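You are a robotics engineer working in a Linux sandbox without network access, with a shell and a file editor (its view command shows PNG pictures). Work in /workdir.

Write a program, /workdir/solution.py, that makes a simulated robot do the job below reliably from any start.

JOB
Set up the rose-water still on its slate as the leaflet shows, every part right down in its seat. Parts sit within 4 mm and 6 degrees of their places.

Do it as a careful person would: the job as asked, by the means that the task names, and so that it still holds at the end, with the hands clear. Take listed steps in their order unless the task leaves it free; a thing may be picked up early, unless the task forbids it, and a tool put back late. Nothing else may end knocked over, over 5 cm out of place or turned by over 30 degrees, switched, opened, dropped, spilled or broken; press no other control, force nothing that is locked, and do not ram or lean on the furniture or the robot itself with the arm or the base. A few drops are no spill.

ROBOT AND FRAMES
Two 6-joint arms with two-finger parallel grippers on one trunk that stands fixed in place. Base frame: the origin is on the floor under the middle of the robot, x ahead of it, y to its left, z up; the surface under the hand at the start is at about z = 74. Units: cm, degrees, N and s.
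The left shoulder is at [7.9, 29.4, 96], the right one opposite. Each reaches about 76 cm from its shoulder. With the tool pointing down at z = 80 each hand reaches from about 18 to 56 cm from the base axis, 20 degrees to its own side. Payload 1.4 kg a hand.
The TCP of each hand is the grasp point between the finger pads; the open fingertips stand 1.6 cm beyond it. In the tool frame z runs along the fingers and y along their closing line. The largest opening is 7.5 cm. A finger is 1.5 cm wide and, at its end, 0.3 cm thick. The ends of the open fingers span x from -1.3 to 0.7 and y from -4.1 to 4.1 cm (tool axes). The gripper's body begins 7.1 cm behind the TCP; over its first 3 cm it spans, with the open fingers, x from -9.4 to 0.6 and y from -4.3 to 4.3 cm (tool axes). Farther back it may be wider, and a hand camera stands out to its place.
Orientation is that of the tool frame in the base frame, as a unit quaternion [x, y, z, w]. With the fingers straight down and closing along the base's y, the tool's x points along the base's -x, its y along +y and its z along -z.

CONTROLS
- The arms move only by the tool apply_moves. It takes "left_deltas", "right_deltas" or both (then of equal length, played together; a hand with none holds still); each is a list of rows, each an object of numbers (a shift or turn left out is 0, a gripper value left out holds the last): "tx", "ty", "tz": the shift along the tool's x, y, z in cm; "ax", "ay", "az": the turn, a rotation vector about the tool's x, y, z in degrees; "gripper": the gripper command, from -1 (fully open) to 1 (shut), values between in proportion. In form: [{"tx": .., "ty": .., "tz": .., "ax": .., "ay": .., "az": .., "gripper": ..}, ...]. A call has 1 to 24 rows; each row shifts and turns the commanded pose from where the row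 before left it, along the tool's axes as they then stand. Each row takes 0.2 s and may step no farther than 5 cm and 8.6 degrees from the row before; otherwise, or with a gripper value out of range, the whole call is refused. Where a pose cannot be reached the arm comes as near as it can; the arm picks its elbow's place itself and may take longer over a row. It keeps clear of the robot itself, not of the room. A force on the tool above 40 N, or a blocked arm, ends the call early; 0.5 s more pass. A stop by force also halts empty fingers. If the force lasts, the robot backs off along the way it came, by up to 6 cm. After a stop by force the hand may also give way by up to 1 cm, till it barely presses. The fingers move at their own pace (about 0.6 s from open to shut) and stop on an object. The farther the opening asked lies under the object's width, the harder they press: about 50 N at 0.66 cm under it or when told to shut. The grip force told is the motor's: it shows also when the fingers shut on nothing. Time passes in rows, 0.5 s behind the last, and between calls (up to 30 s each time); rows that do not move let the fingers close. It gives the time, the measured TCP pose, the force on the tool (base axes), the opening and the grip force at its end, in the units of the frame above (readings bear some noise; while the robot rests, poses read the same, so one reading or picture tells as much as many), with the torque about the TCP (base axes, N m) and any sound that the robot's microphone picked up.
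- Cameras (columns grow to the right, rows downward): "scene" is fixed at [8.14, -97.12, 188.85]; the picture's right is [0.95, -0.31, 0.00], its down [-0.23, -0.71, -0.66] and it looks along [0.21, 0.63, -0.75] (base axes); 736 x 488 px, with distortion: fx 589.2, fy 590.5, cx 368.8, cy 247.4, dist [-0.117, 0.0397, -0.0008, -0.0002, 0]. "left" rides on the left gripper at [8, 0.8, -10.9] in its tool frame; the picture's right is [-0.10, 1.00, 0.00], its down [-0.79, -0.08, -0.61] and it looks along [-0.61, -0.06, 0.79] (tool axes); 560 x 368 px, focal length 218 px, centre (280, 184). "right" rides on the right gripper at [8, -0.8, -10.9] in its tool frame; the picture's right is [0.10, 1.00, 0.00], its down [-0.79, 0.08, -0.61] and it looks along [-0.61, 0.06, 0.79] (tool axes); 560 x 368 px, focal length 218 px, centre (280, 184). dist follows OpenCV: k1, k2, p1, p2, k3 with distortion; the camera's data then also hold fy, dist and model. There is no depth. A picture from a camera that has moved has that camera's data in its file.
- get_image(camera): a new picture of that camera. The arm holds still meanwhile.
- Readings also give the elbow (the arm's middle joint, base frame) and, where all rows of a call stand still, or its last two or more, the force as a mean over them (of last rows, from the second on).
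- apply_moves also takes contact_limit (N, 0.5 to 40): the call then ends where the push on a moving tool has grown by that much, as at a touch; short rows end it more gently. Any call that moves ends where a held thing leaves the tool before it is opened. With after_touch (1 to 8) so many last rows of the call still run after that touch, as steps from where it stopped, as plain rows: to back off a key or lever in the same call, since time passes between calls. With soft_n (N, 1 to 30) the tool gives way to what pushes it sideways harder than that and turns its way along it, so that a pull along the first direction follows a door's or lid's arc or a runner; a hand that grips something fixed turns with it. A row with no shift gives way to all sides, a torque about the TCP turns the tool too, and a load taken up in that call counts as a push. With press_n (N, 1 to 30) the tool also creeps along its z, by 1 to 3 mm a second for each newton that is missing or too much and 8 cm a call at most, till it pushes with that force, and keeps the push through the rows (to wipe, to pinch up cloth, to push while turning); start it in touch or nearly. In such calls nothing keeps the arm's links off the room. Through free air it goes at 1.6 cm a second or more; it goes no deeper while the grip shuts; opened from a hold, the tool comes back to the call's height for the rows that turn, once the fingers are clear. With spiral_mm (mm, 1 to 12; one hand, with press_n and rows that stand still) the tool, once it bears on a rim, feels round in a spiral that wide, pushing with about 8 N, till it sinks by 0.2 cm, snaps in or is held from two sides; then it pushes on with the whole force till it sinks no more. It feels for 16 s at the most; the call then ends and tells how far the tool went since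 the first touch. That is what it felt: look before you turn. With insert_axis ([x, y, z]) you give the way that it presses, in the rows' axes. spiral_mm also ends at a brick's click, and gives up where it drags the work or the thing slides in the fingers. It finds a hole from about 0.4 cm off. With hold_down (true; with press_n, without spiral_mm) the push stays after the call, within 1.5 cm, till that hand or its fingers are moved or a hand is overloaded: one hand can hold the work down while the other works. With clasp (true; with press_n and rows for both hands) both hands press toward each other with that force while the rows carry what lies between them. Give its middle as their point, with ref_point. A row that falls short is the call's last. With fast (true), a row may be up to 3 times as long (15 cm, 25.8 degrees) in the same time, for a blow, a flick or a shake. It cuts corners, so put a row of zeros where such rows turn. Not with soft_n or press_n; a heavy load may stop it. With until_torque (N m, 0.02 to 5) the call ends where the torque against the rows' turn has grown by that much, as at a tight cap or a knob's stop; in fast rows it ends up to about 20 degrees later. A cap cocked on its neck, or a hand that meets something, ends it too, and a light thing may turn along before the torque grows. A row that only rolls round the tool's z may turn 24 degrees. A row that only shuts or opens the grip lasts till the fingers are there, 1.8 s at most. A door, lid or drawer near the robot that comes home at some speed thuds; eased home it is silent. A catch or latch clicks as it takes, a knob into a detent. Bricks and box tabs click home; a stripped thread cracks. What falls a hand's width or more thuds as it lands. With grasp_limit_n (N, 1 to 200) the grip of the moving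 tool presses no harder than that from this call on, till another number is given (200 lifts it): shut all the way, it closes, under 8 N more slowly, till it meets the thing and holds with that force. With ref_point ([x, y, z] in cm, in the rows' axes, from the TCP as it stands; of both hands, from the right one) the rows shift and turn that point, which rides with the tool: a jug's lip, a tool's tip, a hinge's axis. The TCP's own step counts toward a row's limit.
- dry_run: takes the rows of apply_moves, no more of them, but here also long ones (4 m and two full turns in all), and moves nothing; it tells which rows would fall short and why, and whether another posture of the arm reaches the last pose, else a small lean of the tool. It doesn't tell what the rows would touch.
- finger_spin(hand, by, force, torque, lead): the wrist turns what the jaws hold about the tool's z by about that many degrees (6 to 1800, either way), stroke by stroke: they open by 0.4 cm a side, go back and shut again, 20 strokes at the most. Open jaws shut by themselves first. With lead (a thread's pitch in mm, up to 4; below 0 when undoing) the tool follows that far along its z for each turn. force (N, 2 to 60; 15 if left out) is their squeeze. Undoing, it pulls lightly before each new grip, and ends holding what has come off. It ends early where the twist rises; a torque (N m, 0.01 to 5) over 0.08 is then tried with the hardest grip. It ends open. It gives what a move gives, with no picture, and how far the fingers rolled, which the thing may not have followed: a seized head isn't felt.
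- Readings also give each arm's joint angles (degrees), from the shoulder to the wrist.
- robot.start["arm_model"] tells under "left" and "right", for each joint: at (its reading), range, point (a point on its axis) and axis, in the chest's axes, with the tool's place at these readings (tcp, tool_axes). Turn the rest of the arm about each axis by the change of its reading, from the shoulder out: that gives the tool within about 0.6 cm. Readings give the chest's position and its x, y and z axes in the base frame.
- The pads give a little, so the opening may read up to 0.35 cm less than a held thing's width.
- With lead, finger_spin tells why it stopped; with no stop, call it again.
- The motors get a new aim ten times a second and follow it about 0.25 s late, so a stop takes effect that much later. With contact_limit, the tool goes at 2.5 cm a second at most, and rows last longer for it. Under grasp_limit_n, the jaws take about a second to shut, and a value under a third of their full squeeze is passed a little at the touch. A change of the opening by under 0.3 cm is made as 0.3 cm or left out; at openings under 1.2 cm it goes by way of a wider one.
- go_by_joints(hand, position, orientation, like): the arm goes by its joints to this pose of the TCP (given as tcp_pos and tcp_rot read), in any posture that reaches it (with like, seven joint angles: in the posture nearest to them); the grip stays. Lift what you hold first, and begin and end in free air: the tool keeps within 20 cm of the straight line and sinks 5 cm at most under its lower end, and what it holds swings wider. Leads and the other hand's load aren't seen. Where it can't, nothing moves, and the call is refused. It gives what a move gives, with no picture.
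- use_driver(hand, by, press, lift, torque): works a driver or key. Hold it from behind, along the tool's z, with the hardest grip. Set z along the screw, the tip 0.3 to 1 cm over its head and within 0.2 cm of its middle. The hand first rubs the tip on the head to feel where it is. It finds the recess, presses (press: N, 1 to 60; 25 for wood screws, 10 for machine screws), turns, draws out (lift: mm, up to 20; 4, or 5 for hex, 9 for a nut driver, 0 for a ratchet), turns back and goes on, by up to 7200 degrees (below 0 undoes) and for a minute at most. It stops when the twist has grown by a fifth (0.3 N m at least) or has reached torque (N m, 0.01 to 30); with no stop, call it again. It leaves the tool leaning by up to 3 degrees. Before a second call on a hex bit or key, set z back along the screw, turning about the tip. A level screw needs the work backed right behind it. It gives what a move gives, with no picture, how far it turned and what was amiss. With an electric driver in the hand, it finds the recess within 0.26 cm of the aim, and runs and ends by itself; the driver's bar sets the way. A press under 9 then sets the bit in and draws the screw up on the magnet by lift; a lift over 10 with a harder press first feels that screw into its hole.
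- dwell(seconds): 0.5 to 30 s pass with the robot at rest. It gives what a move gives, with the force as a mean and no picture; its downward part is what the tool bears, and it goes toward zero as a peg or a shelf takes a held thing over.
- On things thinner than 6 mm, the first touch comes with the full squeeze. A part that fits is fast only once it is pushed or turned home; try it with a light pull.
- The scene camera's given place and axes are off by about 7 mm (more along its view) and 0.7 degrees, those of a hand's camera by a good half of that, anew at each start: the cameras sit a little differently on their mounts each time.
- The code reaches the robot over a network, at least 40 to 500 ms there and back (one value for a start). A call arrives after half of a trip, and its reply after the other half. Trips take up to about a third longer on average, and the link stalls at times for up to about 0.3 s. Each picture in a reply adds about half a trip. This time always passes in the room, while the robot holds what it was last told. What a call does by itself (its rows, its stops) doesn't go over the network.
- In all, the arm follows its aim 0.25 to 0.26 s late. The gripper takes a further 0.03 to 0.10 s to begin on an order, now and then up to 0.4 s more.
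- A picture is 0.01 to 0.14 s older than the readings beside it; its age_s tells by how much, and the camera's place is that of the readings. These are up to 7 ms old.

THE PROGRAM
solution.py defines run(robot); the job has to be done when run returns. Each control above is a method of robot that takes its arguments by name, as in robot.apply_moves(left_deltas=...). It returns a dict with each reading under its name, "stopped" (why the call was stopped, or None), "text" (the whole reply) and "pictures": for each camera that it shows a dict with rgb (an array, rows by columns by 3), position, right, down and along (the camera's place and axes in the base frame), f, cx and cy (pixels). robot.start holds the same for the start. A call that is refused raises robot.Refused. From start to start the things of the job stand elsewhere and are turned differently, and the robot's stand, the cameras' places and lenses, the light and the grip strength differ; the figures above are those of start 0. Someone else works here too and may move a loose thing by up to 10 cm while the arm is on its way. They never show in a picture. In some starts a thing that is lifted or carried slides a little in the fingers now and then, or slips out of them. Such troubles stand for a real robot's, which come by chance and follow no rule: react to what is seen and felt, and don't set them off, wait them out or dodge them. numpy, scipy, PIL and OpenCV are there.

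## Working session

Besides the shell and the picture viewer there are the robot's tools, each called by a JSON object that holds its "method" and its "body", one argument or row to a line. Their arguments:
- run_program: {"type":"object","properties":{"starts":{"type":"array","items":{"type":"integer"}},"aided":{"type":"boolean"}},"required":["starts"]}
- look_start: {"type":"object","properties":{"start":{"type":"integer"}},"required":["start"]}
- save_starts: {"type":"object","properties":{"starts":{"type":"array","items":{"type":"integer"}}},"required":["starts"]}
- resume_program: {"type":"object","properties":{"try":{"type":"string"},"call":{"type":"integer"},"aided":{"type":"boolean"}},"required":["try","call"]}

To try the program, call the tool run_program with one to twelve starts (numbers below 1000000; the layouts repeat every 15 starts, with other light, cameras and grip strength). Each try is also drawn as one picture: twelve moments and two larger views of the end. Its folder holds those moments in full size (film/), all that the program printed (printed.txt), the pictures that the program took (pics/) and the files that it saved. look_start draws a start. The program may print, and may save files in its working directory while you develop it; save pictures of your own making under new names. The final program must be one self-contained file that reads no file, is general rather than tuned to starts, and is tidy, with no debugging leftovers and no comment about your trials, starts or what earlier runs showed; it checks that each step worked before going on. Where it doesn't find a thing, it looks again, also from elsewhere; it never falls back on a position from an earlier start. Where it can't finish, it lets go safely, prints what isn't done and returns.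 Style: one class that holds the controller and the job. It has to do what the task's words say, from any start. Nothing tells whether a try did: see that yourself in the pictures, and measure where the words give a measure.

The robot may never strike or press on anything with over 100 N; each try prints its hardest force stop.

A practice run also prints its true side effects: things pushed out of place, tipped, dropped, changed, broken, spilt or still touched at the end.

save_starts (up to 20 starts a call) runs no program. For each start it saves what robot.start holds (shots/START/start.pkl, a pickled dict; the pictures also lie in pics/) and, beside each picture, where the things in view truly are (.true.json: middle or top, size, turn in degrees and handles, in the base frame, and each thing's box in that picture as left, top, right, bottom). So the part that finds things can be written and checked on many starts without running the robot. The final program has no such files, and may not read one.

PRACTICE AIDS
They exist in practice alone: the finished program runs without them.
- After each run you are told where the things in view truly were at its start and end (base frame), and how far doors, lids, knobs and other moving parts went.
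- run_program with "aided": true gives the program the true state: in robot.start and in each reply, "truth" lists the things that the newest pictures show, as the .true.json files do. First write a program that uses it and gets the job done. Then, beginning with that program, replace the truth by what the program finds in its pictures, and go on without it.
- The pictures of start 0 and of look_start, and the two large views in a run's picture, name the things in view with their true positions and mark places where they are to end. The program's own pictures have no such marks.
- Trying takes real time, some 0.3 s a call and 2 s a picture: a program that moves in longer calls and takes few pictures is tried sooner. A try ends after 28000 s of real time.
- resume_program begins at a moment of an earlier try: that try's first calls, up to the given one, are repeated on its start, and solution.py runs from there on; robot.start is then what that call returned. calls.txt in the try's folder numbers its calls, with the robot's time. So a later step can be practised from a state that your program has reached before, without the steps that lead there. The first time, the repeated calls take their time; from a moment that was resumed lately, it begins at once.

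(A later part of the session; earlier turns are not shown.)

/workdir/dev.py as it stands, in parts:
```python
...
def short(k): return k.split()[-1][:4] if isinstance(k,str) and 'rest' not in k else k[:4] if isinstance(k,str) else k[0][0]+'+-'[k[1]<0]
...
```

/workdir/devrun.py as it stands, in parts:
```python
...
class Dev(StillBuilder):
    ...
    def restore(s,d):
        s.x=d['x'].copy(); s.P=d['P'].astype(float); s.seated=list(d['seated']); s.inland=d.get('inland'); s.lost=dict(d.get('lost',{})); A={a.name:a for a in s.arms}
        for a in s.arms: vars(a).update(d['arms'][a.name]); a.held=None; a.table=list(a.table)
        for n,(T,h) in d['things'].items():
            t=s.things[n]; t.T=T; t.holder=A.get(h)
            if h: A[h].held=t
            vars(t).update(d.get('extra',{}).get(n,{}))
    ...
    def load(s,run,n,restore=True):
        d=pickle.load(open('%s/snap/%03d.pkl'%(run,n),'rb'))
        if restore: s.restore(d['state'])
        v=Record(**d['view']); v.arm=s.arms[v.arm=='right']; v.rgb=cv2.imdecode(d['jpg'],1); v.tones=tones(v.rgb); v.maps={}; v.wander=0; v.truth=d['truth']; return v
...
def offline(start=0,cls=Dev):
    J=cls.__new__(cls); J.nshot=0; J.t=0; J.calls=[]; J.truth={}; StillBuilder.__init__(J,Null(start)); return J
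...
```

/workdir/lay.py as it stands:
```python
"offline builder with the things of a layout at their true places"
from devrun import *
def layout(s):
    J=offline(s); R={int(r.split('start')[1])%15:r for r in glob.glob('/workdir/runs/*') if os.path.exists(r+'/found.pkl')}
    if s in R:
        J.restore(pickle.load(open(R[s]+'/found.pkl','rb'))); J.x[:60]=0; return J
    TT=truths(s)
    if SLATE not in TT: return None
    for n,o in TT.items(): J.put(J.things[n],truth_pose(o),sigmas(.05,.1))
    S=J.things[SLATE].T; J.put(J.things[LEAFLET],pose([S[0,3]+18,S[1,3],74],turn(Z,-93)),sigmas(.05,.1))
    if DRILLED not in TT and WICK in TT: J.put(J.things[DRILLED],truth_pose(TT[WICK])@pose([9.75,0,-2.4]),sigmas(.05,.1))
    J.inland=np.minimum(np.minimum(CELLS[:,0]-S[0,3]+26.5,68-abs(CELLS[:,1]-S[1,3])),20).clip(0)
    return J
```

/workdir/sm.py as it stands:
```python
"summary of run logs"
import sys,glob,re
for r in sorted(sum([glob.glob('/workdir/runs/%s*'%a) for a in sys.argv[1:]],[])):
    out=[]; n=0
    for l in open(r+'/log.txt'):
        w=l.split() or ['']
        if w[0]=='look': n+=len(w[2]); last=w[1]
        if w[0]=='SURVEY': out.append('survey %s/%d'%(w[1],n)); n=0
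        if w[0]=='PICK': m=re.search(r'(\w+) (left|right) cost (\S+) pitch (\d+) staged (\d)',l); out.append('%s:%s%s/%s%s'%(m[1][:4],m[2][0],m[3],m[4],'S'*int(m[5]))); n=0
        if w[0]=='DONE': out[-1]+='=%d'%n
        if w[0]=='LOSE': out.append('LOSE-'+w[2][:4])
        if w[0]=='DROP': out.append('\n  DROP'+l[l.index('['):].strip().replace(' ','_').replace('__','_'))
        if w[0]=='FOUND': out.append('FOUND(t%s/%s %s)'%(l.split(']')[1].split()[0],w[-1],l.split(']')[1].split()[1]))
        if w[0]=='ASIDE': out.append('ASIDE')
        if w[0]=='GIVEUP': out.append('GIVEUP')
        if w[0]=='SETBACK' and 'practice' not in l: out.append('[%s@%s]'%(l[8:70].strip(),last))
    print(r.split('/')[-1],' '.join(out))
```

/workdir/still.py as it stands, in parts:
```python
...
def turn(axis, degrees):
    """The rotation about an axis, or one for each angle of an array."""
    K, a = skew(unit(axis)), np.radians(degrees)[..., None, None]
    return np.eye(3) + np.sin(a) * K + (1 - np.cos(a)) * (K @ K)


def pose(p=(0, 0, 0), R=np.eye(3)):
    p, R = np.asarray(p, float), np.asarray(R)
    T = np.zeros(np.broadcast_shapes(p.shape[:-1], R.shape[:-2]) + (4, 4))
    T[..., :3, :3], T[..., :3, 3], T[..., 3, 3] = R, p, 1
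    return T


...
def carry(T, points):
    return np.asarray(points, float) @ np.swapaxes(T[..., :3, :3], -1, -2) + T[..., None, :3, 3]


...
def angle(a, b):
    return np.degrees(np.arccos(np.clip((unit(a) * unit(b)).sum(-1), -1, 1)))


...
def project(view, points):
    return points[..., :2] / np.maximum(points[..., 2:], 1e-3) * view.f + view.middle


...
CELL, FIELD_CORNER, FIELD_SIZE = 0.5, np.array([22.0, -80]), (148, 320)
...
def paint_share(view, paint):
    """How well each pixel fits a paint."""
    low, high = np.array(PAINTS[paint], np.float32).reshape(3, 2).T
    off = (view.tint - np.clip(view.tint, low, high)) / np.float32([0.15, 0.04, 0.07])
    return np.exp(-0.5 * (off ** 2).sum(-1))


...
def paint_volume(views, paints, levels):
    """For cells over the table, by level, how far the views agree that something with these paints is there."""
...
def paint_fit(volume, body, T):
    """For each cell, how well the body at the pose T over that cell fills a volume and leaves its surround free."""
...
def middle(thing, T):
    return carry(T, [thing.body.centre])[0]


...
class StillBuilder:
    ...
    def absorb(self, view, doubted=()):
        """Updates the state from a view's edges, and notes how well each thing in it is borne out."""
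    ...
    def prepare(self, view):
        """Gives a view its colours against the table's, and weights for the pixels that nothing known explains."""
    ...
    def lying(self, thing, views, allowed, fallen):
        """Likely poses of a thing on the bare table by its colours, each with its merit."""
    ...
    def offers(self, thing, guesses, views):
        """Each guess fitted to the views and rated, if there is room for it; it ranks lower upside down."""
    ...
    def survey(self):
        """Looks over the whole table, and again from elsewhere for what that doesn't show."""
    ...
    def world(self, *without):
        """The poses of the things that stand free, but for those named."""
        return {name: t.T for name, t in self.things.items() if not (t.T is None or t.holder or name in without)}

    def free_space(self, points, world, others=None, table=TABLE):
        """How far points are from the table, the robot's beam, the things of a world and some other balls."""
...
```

```bash
cd /workdir; sed -i "s/cost (\\\\S+) pitch (\\\\d+) staged (\\\\d)',l); out.append('%s:%s%s\/%s%s'%(m\[1\]\[:4\],m\[2\]\[0\],m\[3\],m\[4\],'S'\*int(m\[5\])))/cost (\\\\S+) pitch (\\\\d+) (\\\\w+)',l); out.append('%s:%s%s\/%s%s'%(m[1][:4],m[2][0],m[3],m[4],{'insert':'','set_down':'S','put_aside':'P','pass_on':'H'}[m[5]]))/" sm.py; python3 sm.py 033; grep -n 'SEARCH\|SURVEY\|FOUND' runs/033_start43/log.txt | cut -c1-250 | head -30
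```

```text
033_start39 survey 213/0 burn:l1.9/35=12 bott:r0.5/45=12 hold:r3.5/50=12 cone:r0.3/39=12 ring:l1.3/39=12 trip:r0.4/35=12 boil:l1.5/44=12 pot:r0.8/35=13 siev:l2.0/50=12 coil:r2.0/60=16 colu:l2.0/54=12 helm:l1.0/55=12 pipe:r0.5/48=12 ther:l5.4/59=12
033_start40 survey 224/0 ther:r3.8/49S burn:l1.2/39=12 bott:r0.5/29=12 hold:r3.2/55=12 cone:r1.1/29=12 ring:l0.7/34 [the black stove ring isn't where it was.@73]=14 trip:r0.3/30=12 boil:l1.4/43=12 pot:r0.5/30=12 siev:l3.3/55=12 coil:r1.1/52=17 colu:l1.8/53=13 helm:l0.9/45=12 pipe:r0.2/40=12 ther:r1.5/13=12
033_start41 survey 187/0 burn:l1.0/39=12 bott:r0.5/44=12 hold:l3.2/55=12 cone:r0.7/49=13 ring:l0.8/34=13 trip:r0.5/39=12 boil:l1.4/34=12 pot:r1.0/39=12 siev:l1.5/40=13 coil:r1.2/60=16 colu:l3.9/68=17 helm:l0.7/35=12 pipe:l0.5/41=21 ther:r3.0/54S ther:r1.6/28=13
033_start42 survey 215/0 burn:l1.0/34=12 bott:r0.7/44=12 hold:r3.3/55=12 cone:r1.2/29=12 ring:l0.5/30=12 trip:r0.4/34=12 boil:l1.7/33=12 pot:r0.8/34=17 siev:l2.1/44=12 coil:r2.3/67=16 colu:l3.6/68=12 helm:l0.8/40 [the left arm was stopped: stopped in row 6 (left hand): the he@159] LOSE-helm FOUND(t0/0 0.65) helm:l0.8/40 [the copper helmet isn't where it was.@165] LOSE-helm FOUND(t0/0 0.62) helm:l0.8/40=12 pipe:l0.5/41 [the vapour pipe won't go into its seat.@203]=35 ther:l0.7/50=12
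033_start43 survey 1588/42 burn:l1.1/34=13 bott:r0.5/45=12 hold:r3.8/46=13 cone:r0.2/44 [the steel drip cone isn't where it was.@95] LOSE-drip FOUND(t62/62 0.53) cone:r1.0/16=12 ring:l0.8/35=13 trip:r0.5/35=12 boil:l1.4/39=12 pot:r0.8/35=13 siev:l1.4/40=13 GIVEUP
033_start44 survey 203/0 burn:l0.9/39=12 bott:r0.5/44 [the black tripod isn't where it was.@28**] LOSE-trip FOUND(t0/0 0.55) bott:r0.5/44=13 hold:r3.3/55=13 cone:r0.4/39=12 ring:l0.9/35=12 trip:r0.5/34=12 boil:l1.5/33=12 pot:r0.8/34=12 siev:l1.7/45=13 coil:r1.4/60=16 colu:l2.7/63=13 helm:l0.7/40=13 pipe:l0.4/41=12 ther:r1.2/40S ther:r1.5/22=12
033_start45 survey 224/0 ther:r3.1/50S burn:l1.2/39=12 bott:r0.4/44=12 hold:r3.7/50=12 cone:r0.1/44 [the right arm was stopped: stopped in row 6 (right hand): the@60] LOSE-drip FOUND(t0/0 0.59) cone:r0.2/44=12 ring:l0.7/35 [the left arm was stopped: stopped in row 5 (left hand): the he@80] LOSE-stov FOUND(t1/0 0.62) ring:l0.8/35=13 trip:r0.3/35=12 boil:l1.8/39=12 pot:r0.7/35=12 siev:l1.4/39=12 coil:r0.2/52=16 colu:l1.3/44=13 helm:l0.8/45=13 pipe:r0.5/48=13 ther:r1.4/18=13 ther:l0.7/56 [the dial thermometer isn't where it was.@225] LOSE-ther FOUND(t179/180 0.58) ther:l5.9/49S ther:l1.9/35 [the dial thermometer isn't where it was.@251] LOSE-ther FOUND(t179/180 0.46) ther:l28.5/62P [the dial thermometer isn't where it was.@261] LOSE-ther FOUND(t179/180 0.46) ther:l23.1/61P ASIDE ther:l9.2/30 [the dial thermometer isn't where it was.@285] LOSE-ther FOUND(t89/92 0.50) [no grip suits the dial thermometer as it seems to lie.@292] LOSE-ther FOUND(t90/92 0.45) [no grip suits the dial thermometer as it seems to lie.@298] LOSE-ther FOUND(t89/92 0.45) GIVEUP
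033_start46 survey 204/0 burn:l1.0/39=21 bott:r1.0/45=12 hold:r3.4/52=12 cone:r1.4/50=12 ring:l0.7/35=13 trip:r0.5/35=13 boil:l1.5/38=12 pot:r0.8/35=12 siev:l1.4/39=20 coil:r0.8/51=17 colu:l1.3/44=13 helm:l0.8/40 [the copper helmet isn't where it was.@172] LOSE-helm FOUND(t0/0 0.59) helm:l0.8/40=12 pipe:l0.5/41=13 ther:r3.4/50S ther:r1.6/23=12
1:SEARCH ['coil'] coil[ 52.4 -22.1  78.2] t46 0.27/0.24 coil[68.1 -1.5 80.1] t0 0.24/0.22 coil[66.9 -9.8 79.9] t0 0.24/0.22 coil[67.8  3.2 79.8] t0 0.23/0.21
5:SEARCH ['coil'] coil[ 52.2 -21.8  78.5] t47 0.25/0.22 coil[ 50.6 -20.2  79.2] t30 0.23/0.20 coil[ 52.3 -19.6  77.8] t89 0.21/0.18 coil[49.2 72.7 79.6] t0 0.21/0.18
9:SEARCH ['coil'] coil[ 52.3 -22.   78.2] t46 0.26/0.22 coil[ 50.8 -21.2  79.5] t17 0.24/0.21 coil[35.  72.5 79.8] t0 0.23/0.20 coil[67.5 -5.1 79.8] t0 0.21/0.19
11:SEARCH ['coil'] coil[ 52.3 -21.9  78.2] t46 0.25/0.22 coil[35.  72.5 79.8] t0 0.23/0.20 coil[38.5 73.1 79.8] t0 0.21/0.18 coil[68.7  9.9 79.9] t0 0.20/0.17
15:SEARCH ['coil'] coil[ 52.4 -21.8  78.1] t47 0.23/0.20 coil[ 54.9 -21.5  78.7] t93 0.22/0.19 coil[49.1 75.7 78.4] t47 0.21/0.19 coil[69.4 10.4 79.7] t0 0.20/0.17
19:SEARCH ['coil'] coil[77.8 32.7 77.4] t89 0.23/0.20 coil[48.1 74.3 78. ] t48 0.22/0.19 coil[45.6 76.7 78.4] t49 0.21/0.19 coil[70.1 17.1 79.9] t0 0.21/0.19
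22:SEARCH ['coil'] coil[77.5 33.2 77.8] t89 0.25/0.22 coil[ 52.3 -22.   78.3] t47 0.24/0.22 coil[66.9 -7.6 79.8] t0 0.22/0.19 coil[44.7 76.9 78.3] t49 0.21/0.19
24:SEARCH ['coil'] coil[ 52.3 -22.   78.3] t47 0.24/0.22 coil[77.5 33.2 77.7] t88 0.24/0.21 coil[45.5 76.7 78.6] t49 0.21/0.19 coil[67.2 -7.5 80. ] t0 0.21/0.19
28:SEARCH ['coil'] coil[ 52.4 -22.   78.2] t47 0.25/0.22 coil[77.5 33.2 77.7] t88 0.24/0.21 coil[66.6 -7.8 80. ] t1 0.22/0.20 coil[38.  75.6 78.2] t48 0.21/0.18
29:SEARCH ['coil'] coil[77.7 32.5 77.5] t89 0.24/0.22 coil[ 52.3 -22.   78.3] t126 0.22/0.20 coil[66.9 -7.5 79.8] t0 0.21/0.19 coil[38.1 77.4 78.3] t49 0.21/0.18
33:SEARCH ['coil'] coil[ 52.3 -22.   78.3] t47 0.24/0.21 coil[37.5 76.5 78.2] t47 0.22/0.19 coil[43.  75.  78.2] t48 0.21/0.18 coil[38.9 74.7 78.1] t125 0.18/0.15
37:SEARCH ['coil'] coil[ 52.3 -22.   78.3] t47 0.24/0.22 coil[38.1 75.2 78.4] t47 0.23/0.20 coil[68.5 -0.3 80.1] t0 0.22/0.20 coil[41.9 75.4 78.2] t49 0.21/0.19
39:SEARCH ['coil'] coil[ 52.3 -22.   78.3] t47 0.24/0.21 coil[37.5 76.1 78.2] t47 0.21/0.18 coil[42.4 76.8 78.2] t48 0.20/0.18 coil[ 49.7 -20.4  78.2] t47 0.19/0.17
41:SEARCH ['coil'] coil[ 52.2 -21.9  78.4] t47 0.24/0.21 coil[ 50.5 -20.1  78.9] t32 0.23/0.19 coil[37.3 76.  78.5] t47 0.22/0.19 coil[41.3 77.4 78.2] t47 0.21/0.18
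45:SEARCH ['coil'] coil[ 52.2 -21.9  78.4] t47 0.23/0.21 coil[38.  75.6 78.2] t48 0.21/0.18 coil[42.1 77.4 78.1] t47 0.21/0.18 coil[ 52.4 -20.   77.7] t90 0.19/0.17
49:SEARCH ['coil'] coil[ 52.1 -21.4  78.4] t47 0.24/0.21 coil[42.2 74.8 78.4] t48 0.22/0.19 coil[38.1 75.5 78.3] t49 0.21/0.19 coil[ 49.4 -22.2  78.3] t48 0.20/0.18
54:SEARCH ['coil'] coil[ 52.4 -21.7  78.3] t46 0.24/0.21 coil[37.6 75.9 78.1] t47 0.21/0.18 coil[41.9 77.4 78.2] t47 0.21/0.18 coil[ 49.6 -22.4  78.4] t48 0.20/0.18
58:SEARCH ['coil'] coil[ 52.3 -21.4  78.2] t47 0.23/0.20 coil[37.7 75.3 78.4] t47 0.23/0.20 coil[42.1 77.4 78.2] t47 0.21/0.18 coil[ 48.9 -22.2  78.5] t47 0.19/0.17
61:SEARCH ['coil'] coil[ 52.3 -21.9  78.3] t47 0.24/0.21 coil[36.9 75.6 78.5] t46 0.22/0.19 coil[42.2 77.5 78.2] t47 0.21/0.18 coil[ 50.2 -23.3  78.5] t47 0.19/0.16
62:SURVEY 1588
146:SEARCH ['coil', 'cone'] cone[ 33.3 -10.4  75.2] t62 0.63/0.52 cone[ 34.9 -12.1  75.3] t62 0.34/0.23 coil[52.2 22.8 79.8] t0 0.27/0.24 cone[54.3 -2.7 82.3] t4 0.24/0.15
150:SEARCH ['coil', 'cone'] cone[ 33.3 -10.4  75.2] t62 0.65/0.53 coil[ 56.1 -32.5  80. ] t1 0.26/0.24 coil[51.8 23.4 79.8] t0 0.26/0.23 coil[55.5 26.2 78.2] t48 0.24/0.22
151:FOUND steel drip cone [ 33.27 -10.39  75.21] 62 0.53 true [33.9, -10.7, 75.3] 62
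155:SEARCH ['coil'] coil[43.9 41.  79.6] t0 0.28/0.25 coil[51.6 23.4 79.8] t0 0.27/0.24 coil[66.4 63.9 79.8] t0 0.25/0.22 coil[73.5 64.3 79.7] t0 0.24/0.21
170:SEARCH ['coil'] coil[ 51.9 -20.9  78.4] t48 0.27/0.23 coil[67.5  3.5 79.8] t1 0.22/0.19 coil[34.8 73.2 79.7] t0 0.22/0.19 coil[39.1 71.6 79.6] t0 0.20/0.18
174:SEARCH ['coil'] coil[ 51.8 -20.5  78.3] t48 0.25/0.21 coil[68.1  0.1 79.8] t0 0.21/0.18 coil[ 52.  -24.3  77.7] t88 0.20/0.16 coil[34.7 74.5 80.1] t0 0.20/0.17
178:SEARCH ['coil'] coil[ 52.3 -21.8  78.3] t47 0.23/0.21 coil[33.7 71.2 79.5] t0 0.23/0.20 coil[ 49.4 -21.2  78.3] t48 0.21/0.18 coil[39.3 71.  79.5] t0 0.20/0.17
180:SEARCH ['coil'] coil[ 52.2 -22.1  78.3] t48 0.24/0.21 coil[33.7 73.3 79.7] t0 0.23/0.20 coil[67.  -8.4 79.7] t0 0.22/0.20 coil[ 50.6 -22.3  79.7] t42 0.22/0.19
184:SEARCH ['coil'] coil[ 51.6 -20.7  78.5] t47 0.24/0.22 coil[67.2 -8.8 79.7] t0 0.21/0.19 coil[ 50.8 -22.8  79.1] t51 0.20/0.17 coil[ 49.1 -21.4  78.3] t48 0.18/0.16
188:SEARCH ['coil'] coil[ 51.8 -20.8  78.3] t48 0.23/0.20 coil[ 49.3 -20.8  78.3] t48 0.21/0.18 coil[86.3 72.6 79.7] t0 0.16/0.13 coil[89.7 48.4 78. ] t47 0.15/0.13
```

View /workdir/runs/033_start43/film.png

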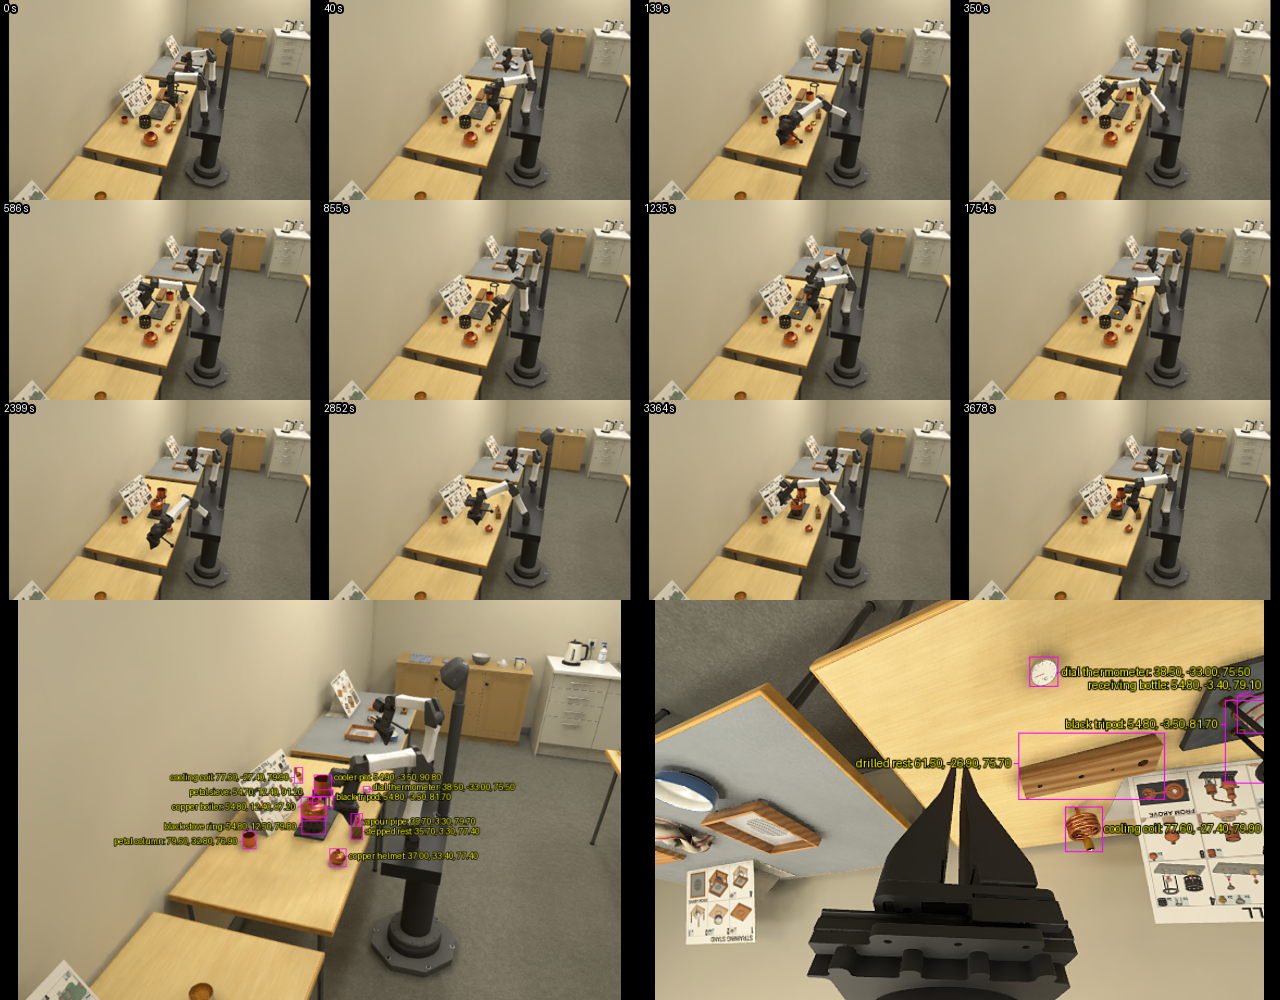

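```bash
cd /workdir && cat dev.py | head -60; cat > t50.py <<'E'
from lay import *
run=sys.argv[1]; J=offline(int(run.split('start')[1])%15); J.restore(pickle.load(open('runs/%s/snap/survey.pkl'%run,'rb')))
for n,t in J.things.items(): print(short(n), t.T is not None and (middle(t,t.T).round(1),round(angle(t.T[:3,2],Z))),t.misses)
m=J.inland.reshape(FIELD_SIZE).astype(float); i=np.argwhere(m>0); print(FIELD_CORNER+CELL*i.min(0),FIELD_CORNER+CELL*i.max(0))
cv2.imwrite('v/a.png',cv2.resize(np.uint8(np.clip(m*10+80*(m>0),0,255))[::-1,::-1],None,fx=3,fy=3))
E
python3 t50.py 033_start43; ls t*.py | xargs grep -l 'take_stock'
```

```text
"dev helpers: replay, truth, overlays"
from still import *
import pickle,json,vw,time,sys,glob
np.set_printoptions(precision=2,suppress=True,linewidth=200)
def truth_pose(o,body=None):
    return pose([*o['centre'][:2],o['foot_top_z'][0]],turn(Z,o['yaw']))
def truths(s):
    T={}
    for c in ('scene','left','right'):
        for o in json.load(open(f'/workdir/shots/{s%15}/pics/000_{c}.true.json'))['things']: T[o['name']]=o
    return T
def overlay(J,view,scale=2,only=None,crop=None,gamma=.8):
    im=((view.rgb[...,::-1]/255.)**gamma*255).astype(np.uint8); o=np.zeros(2)
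    shown=J.show_edges(view,J.stage(view))
    if crop is not None:
        c,span=crop; c=carry(inv(view.T),[c])[0]; u=project(view,c); h=span*view.f/c[2]/2; scale=scale/(2*h); o=u-h
        im=cv2.warpAffine(im,np.array([[scale,0,-o[0]*scale],[0,scale,-o[1]*scale]]),(int(round(2*h*scale)),)*2,flags=cv2.INTER_CUBIC)
    else:
        im=cv2.warpAffine(im,np.array([[scale,0,0],[0,scale,0]],float),(int(560*scale),int(368*scale)),flags=cv2.INTER_CUBIC)
    for it in shown:
        if only is not None and it.key not in only: continue
        for u in (project(view,carry(it.T,it.edges[:,:3]))-o)*scale:
            if abs(u).max()<4000: cv2.circle(im,(int(u[0]*16),int(u[1]*16)),13,(255,255,0),-1,cv2.LINE_AA,4)
    return np.ascontiguousarray(im[::-1,::-1])
def short(k): return k.split()[-1][:4] if isinstance(k,str) and 'rest' not in k else k[:4] if isinstance(k,str) else k[0][0]+'+-'[k[1]<0]
def sup(view): return ' '.join('%s %.2f/%d'%(short(k),s.share,s.length) for k,s in view.support.items())
base (array([54.1,  5.4, 75.5]), 0) 0
leaf (array([79.6,  2.3, 87.4]), 2) 0
ring (array([59. , 31.6, 78.1]), 1) 0
trip (array([ 48.4, -35.6,  79.9]), 0) 0
boil (array([46.8, 52.3, 78.4]), 1) 0
pot (array([ 50. , -21.6,  77.9]), 0) 0
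dril (array([ 60.9, -26.4,  75.7]), 0) 0
step (array([34.9,  3.6, 77.4]), 0) 0
pipe (array([35. ,  3.6, 79.8]), 0) 0
helm (array([36.2, 33.7, 77.5]), 1) 0
colu (array([78.8, 33.3, 76.9]), 1) 0
coil False 0
burn (array([34.8, 22.6, 75.8]), 0) 0
siev (array([47.7, 29.3, 75.5]), 0) 0
bott (array([ 40.5, -23. ,  77.3]), 0) 0
ther (array([ 37.9, -32.7,  75.6]), 0) 0
cone (array([ 36.1, -16.5,  75.9]), 0) 0
hold (array([ 60.5, -16.7,  77.9]), 2) 0
[ 27. -55.] [95.5 76. ]
t17.py
```

```bash
cd /workdir && cat t17.py; cat > t51.py <<'E'
from lay import *
run='runs/033_start43'; J=offline(13); J.restore(pickle.load(open(run+'/snap/survey.pkl','rb')))
views=[J.load(run,n,False) for n in range(1,15)]
for v in views: J.absorb(v)
for v in views: J.prepare(v)
th=J.things[COIL]; T0=pose([76.9,-27.1,74],turn(Z,-33))
allowed=((J.inland>1.2)&(CELLS[:,0]<87)&(J.free_space(CELLS+Z,J.world())>0)).reshape(FIELD_SIZE)
i,j=((T0[:2,3]-FIELD_CORNER)/CELL).round().astype(int); print(allowed[i,j],J.inland.reshape(FIELD_SIZE)[i,j])
for m,T in J.lying(th,views,allowed,False): print('%.2f'%m,middle(th,T),angle(T[:3,2],Z))
vol=paint_volume(views,set(th.body.paint),27); f=paint_fit(vol,th.body,np.eye(4)); print(f[i-4:i+5,j-4:j+5].max())
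print([(round(o.rating,2),o.place) for o in J.offers(th,[(.3,T0,False)],views)])
im=[]
for v in views[7:]:
    u=project(v,carry(inv(v.T),[T0[:3,3]+5*Z]))[0].astype(int)
    if 0<u[0]<560 and 0<u[1]<368:
        c=lambda a:cv2.resize(cv2.getRectSubPix(a,(80,80),(float(u[0]),float(u[1]))),None,fx=3,fy=3)[::-1,::-1]
        sh=np.max([paint_share(v,p) for p in set(th.body.paint)],0)
        im.append(np.vstack([c(v.rgb[...,::-1].copy()),c(np.uint8(255*np.dstack([v.open,sh,v.explained])))]))
cv2.imwrite('v/a.png',np.hstack(im))
E
python3 t51.py
```

```text
"detector without truth"
from devrun import *
cv2.setNumThreads(1)
for run in sys.argv[1:]:
    s=int(run.split('start')[1]); J=offline(s%15); V=[J.load(run,n,n==3) for n in range(3,17)]
    st,TT=pickle.load(open(run+'/cal.pkl','rb'))
    R=[]
    def acc(o,l,f=J.accept):
        was=o.thing.T; f(o,l)
        if (was is None and o.rating<.56 and o.rating>.33) or (o.rating>.45 and angle(o.T[:3,2],o.thing.T[:3,2])>20): R.append('%s%s%.2f'%(short(o.thing.name),'=' if o.thing.T is o.T else '!',o.rating))
    J.accept=acc
    t=time.time(); J.take_stock(V); print(run,'%.0fs'%(time.time()-t))
    names=[n for n in TT if J.things[n].T is not None]
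    c=np.array([carry(J.things[n].T,[J.things[n].body.centre])[0] for n in names]); e=np.array([TT[n]['centre'] for n in names])
    a,b=c[:,:2]@[1,1j],e[:,:2]@[1,1j]; ok=abs(a-b)<4
    r=(np.conj(a[ok]-a[ok].mean())*(b[ok]-b[ok].mean())).sum(); d=abs((a-a[ok].mean())*r/abs(r)-(b-b[ok].mean()))
    print('   shift',np.round(a[ok].mean()-b[ok].mean(),2),' '.join('%s %.2f'%(short(n),x) for n,x in zip(names,d) if x>.12),'MISSING',[n for n,t in J.things.items() if t.T is None])
    pickle.dump(J.state(),open(run+'/found.pkl','wb'))
    0 and print('   views',' '.join('%.2f'%np.average([x.share for x in v.support.values()],weights=[x.length for x in v.support.values()]) for v in V))
    print('   accepted',*R,flush=True)
False 0.0
0.11 [ 52.93 -21.88  77.68] 89.22577983507195
0.10 [ 54.76 -20.66  78.15] 124.89070150750482
0.10 [ 53.78 -20.27  78.24] 48.2585776045772
0.09 [ 55.94 -21.7   77.68] 89.22577983507195
0.09 [69.5  73.01 79.9 ] 0.0
0.09 [ 52.65 -20.79  78.24] 48.258577604577184
0.044545375
[(np.float64(0.51), array([ 77.24, -26.99,  79.9 ]))]
```

View /workdir/v/a.png

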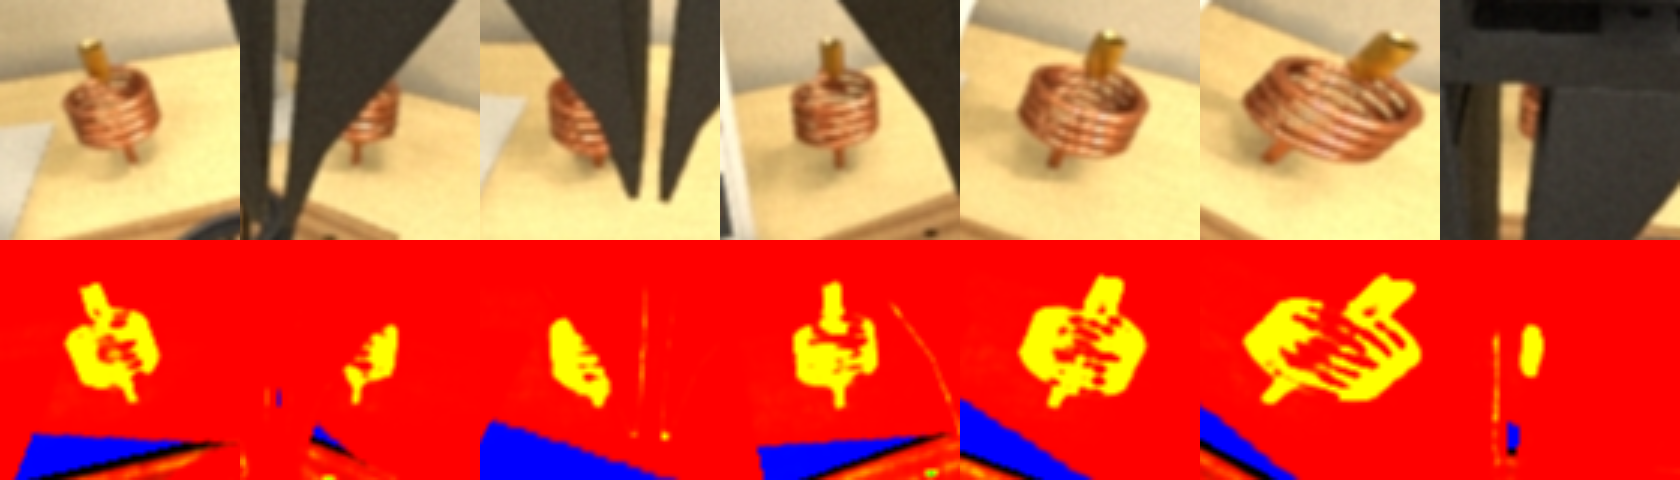

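```bash
cd /workdir && ls && wc -l src/*.py
```

```text
__pycache__
ba.py
build.py
calib.py
cams005.pkl
colours.pkl
dev.py
devjob.py
devrun.py
ed.py
ex1.py
exlib.py
exp.py
geo.py
guard.pkl
kin.py
lay.py
models0.py
models1.py
o1.txt
o2.txt
old
pics
pl.py
poses005.pkl
runs
shots
sm.py
solution.py
src
start0
still.py
t1.out
t1.py
t10.py
t11.py
t12.py
t13.py
t14.py
t15.py
t16.py
t17.py
t18.py
t19.py
t2.py
t20.py
t21.py
t22.py
t23.py
t24.py
t25.py
t26.py
t27.py
t28.py
t29.py
t3.py
t30.py
t31.py
t32.py
t33.py
t34.py
t35.py
t36.py
t37.py
t38.py
t39.py
t4.py
t40.py
t41.py
t42.py
t43.py
t44.py
t45.py
t46.py
t47.py
t48.py
t49.py
t5.py
t50.py
t51.py
t6.py
t7.py
t8.py
t9.py
unused.py
v
vw.py
   232 src/a_geo.py
    84 src/b_models.py
    86 src/c_arm.py
   234 src/d_image.py
   165 src/e_grips.py
   147 src/f_class.py
   182 src/g_see.py
   304 src/h_find.py
   385 src/i_plan.py
   100 src/j_move.py
   271 src/k_job.py
     3 src/z_run.py
  2193 total
```

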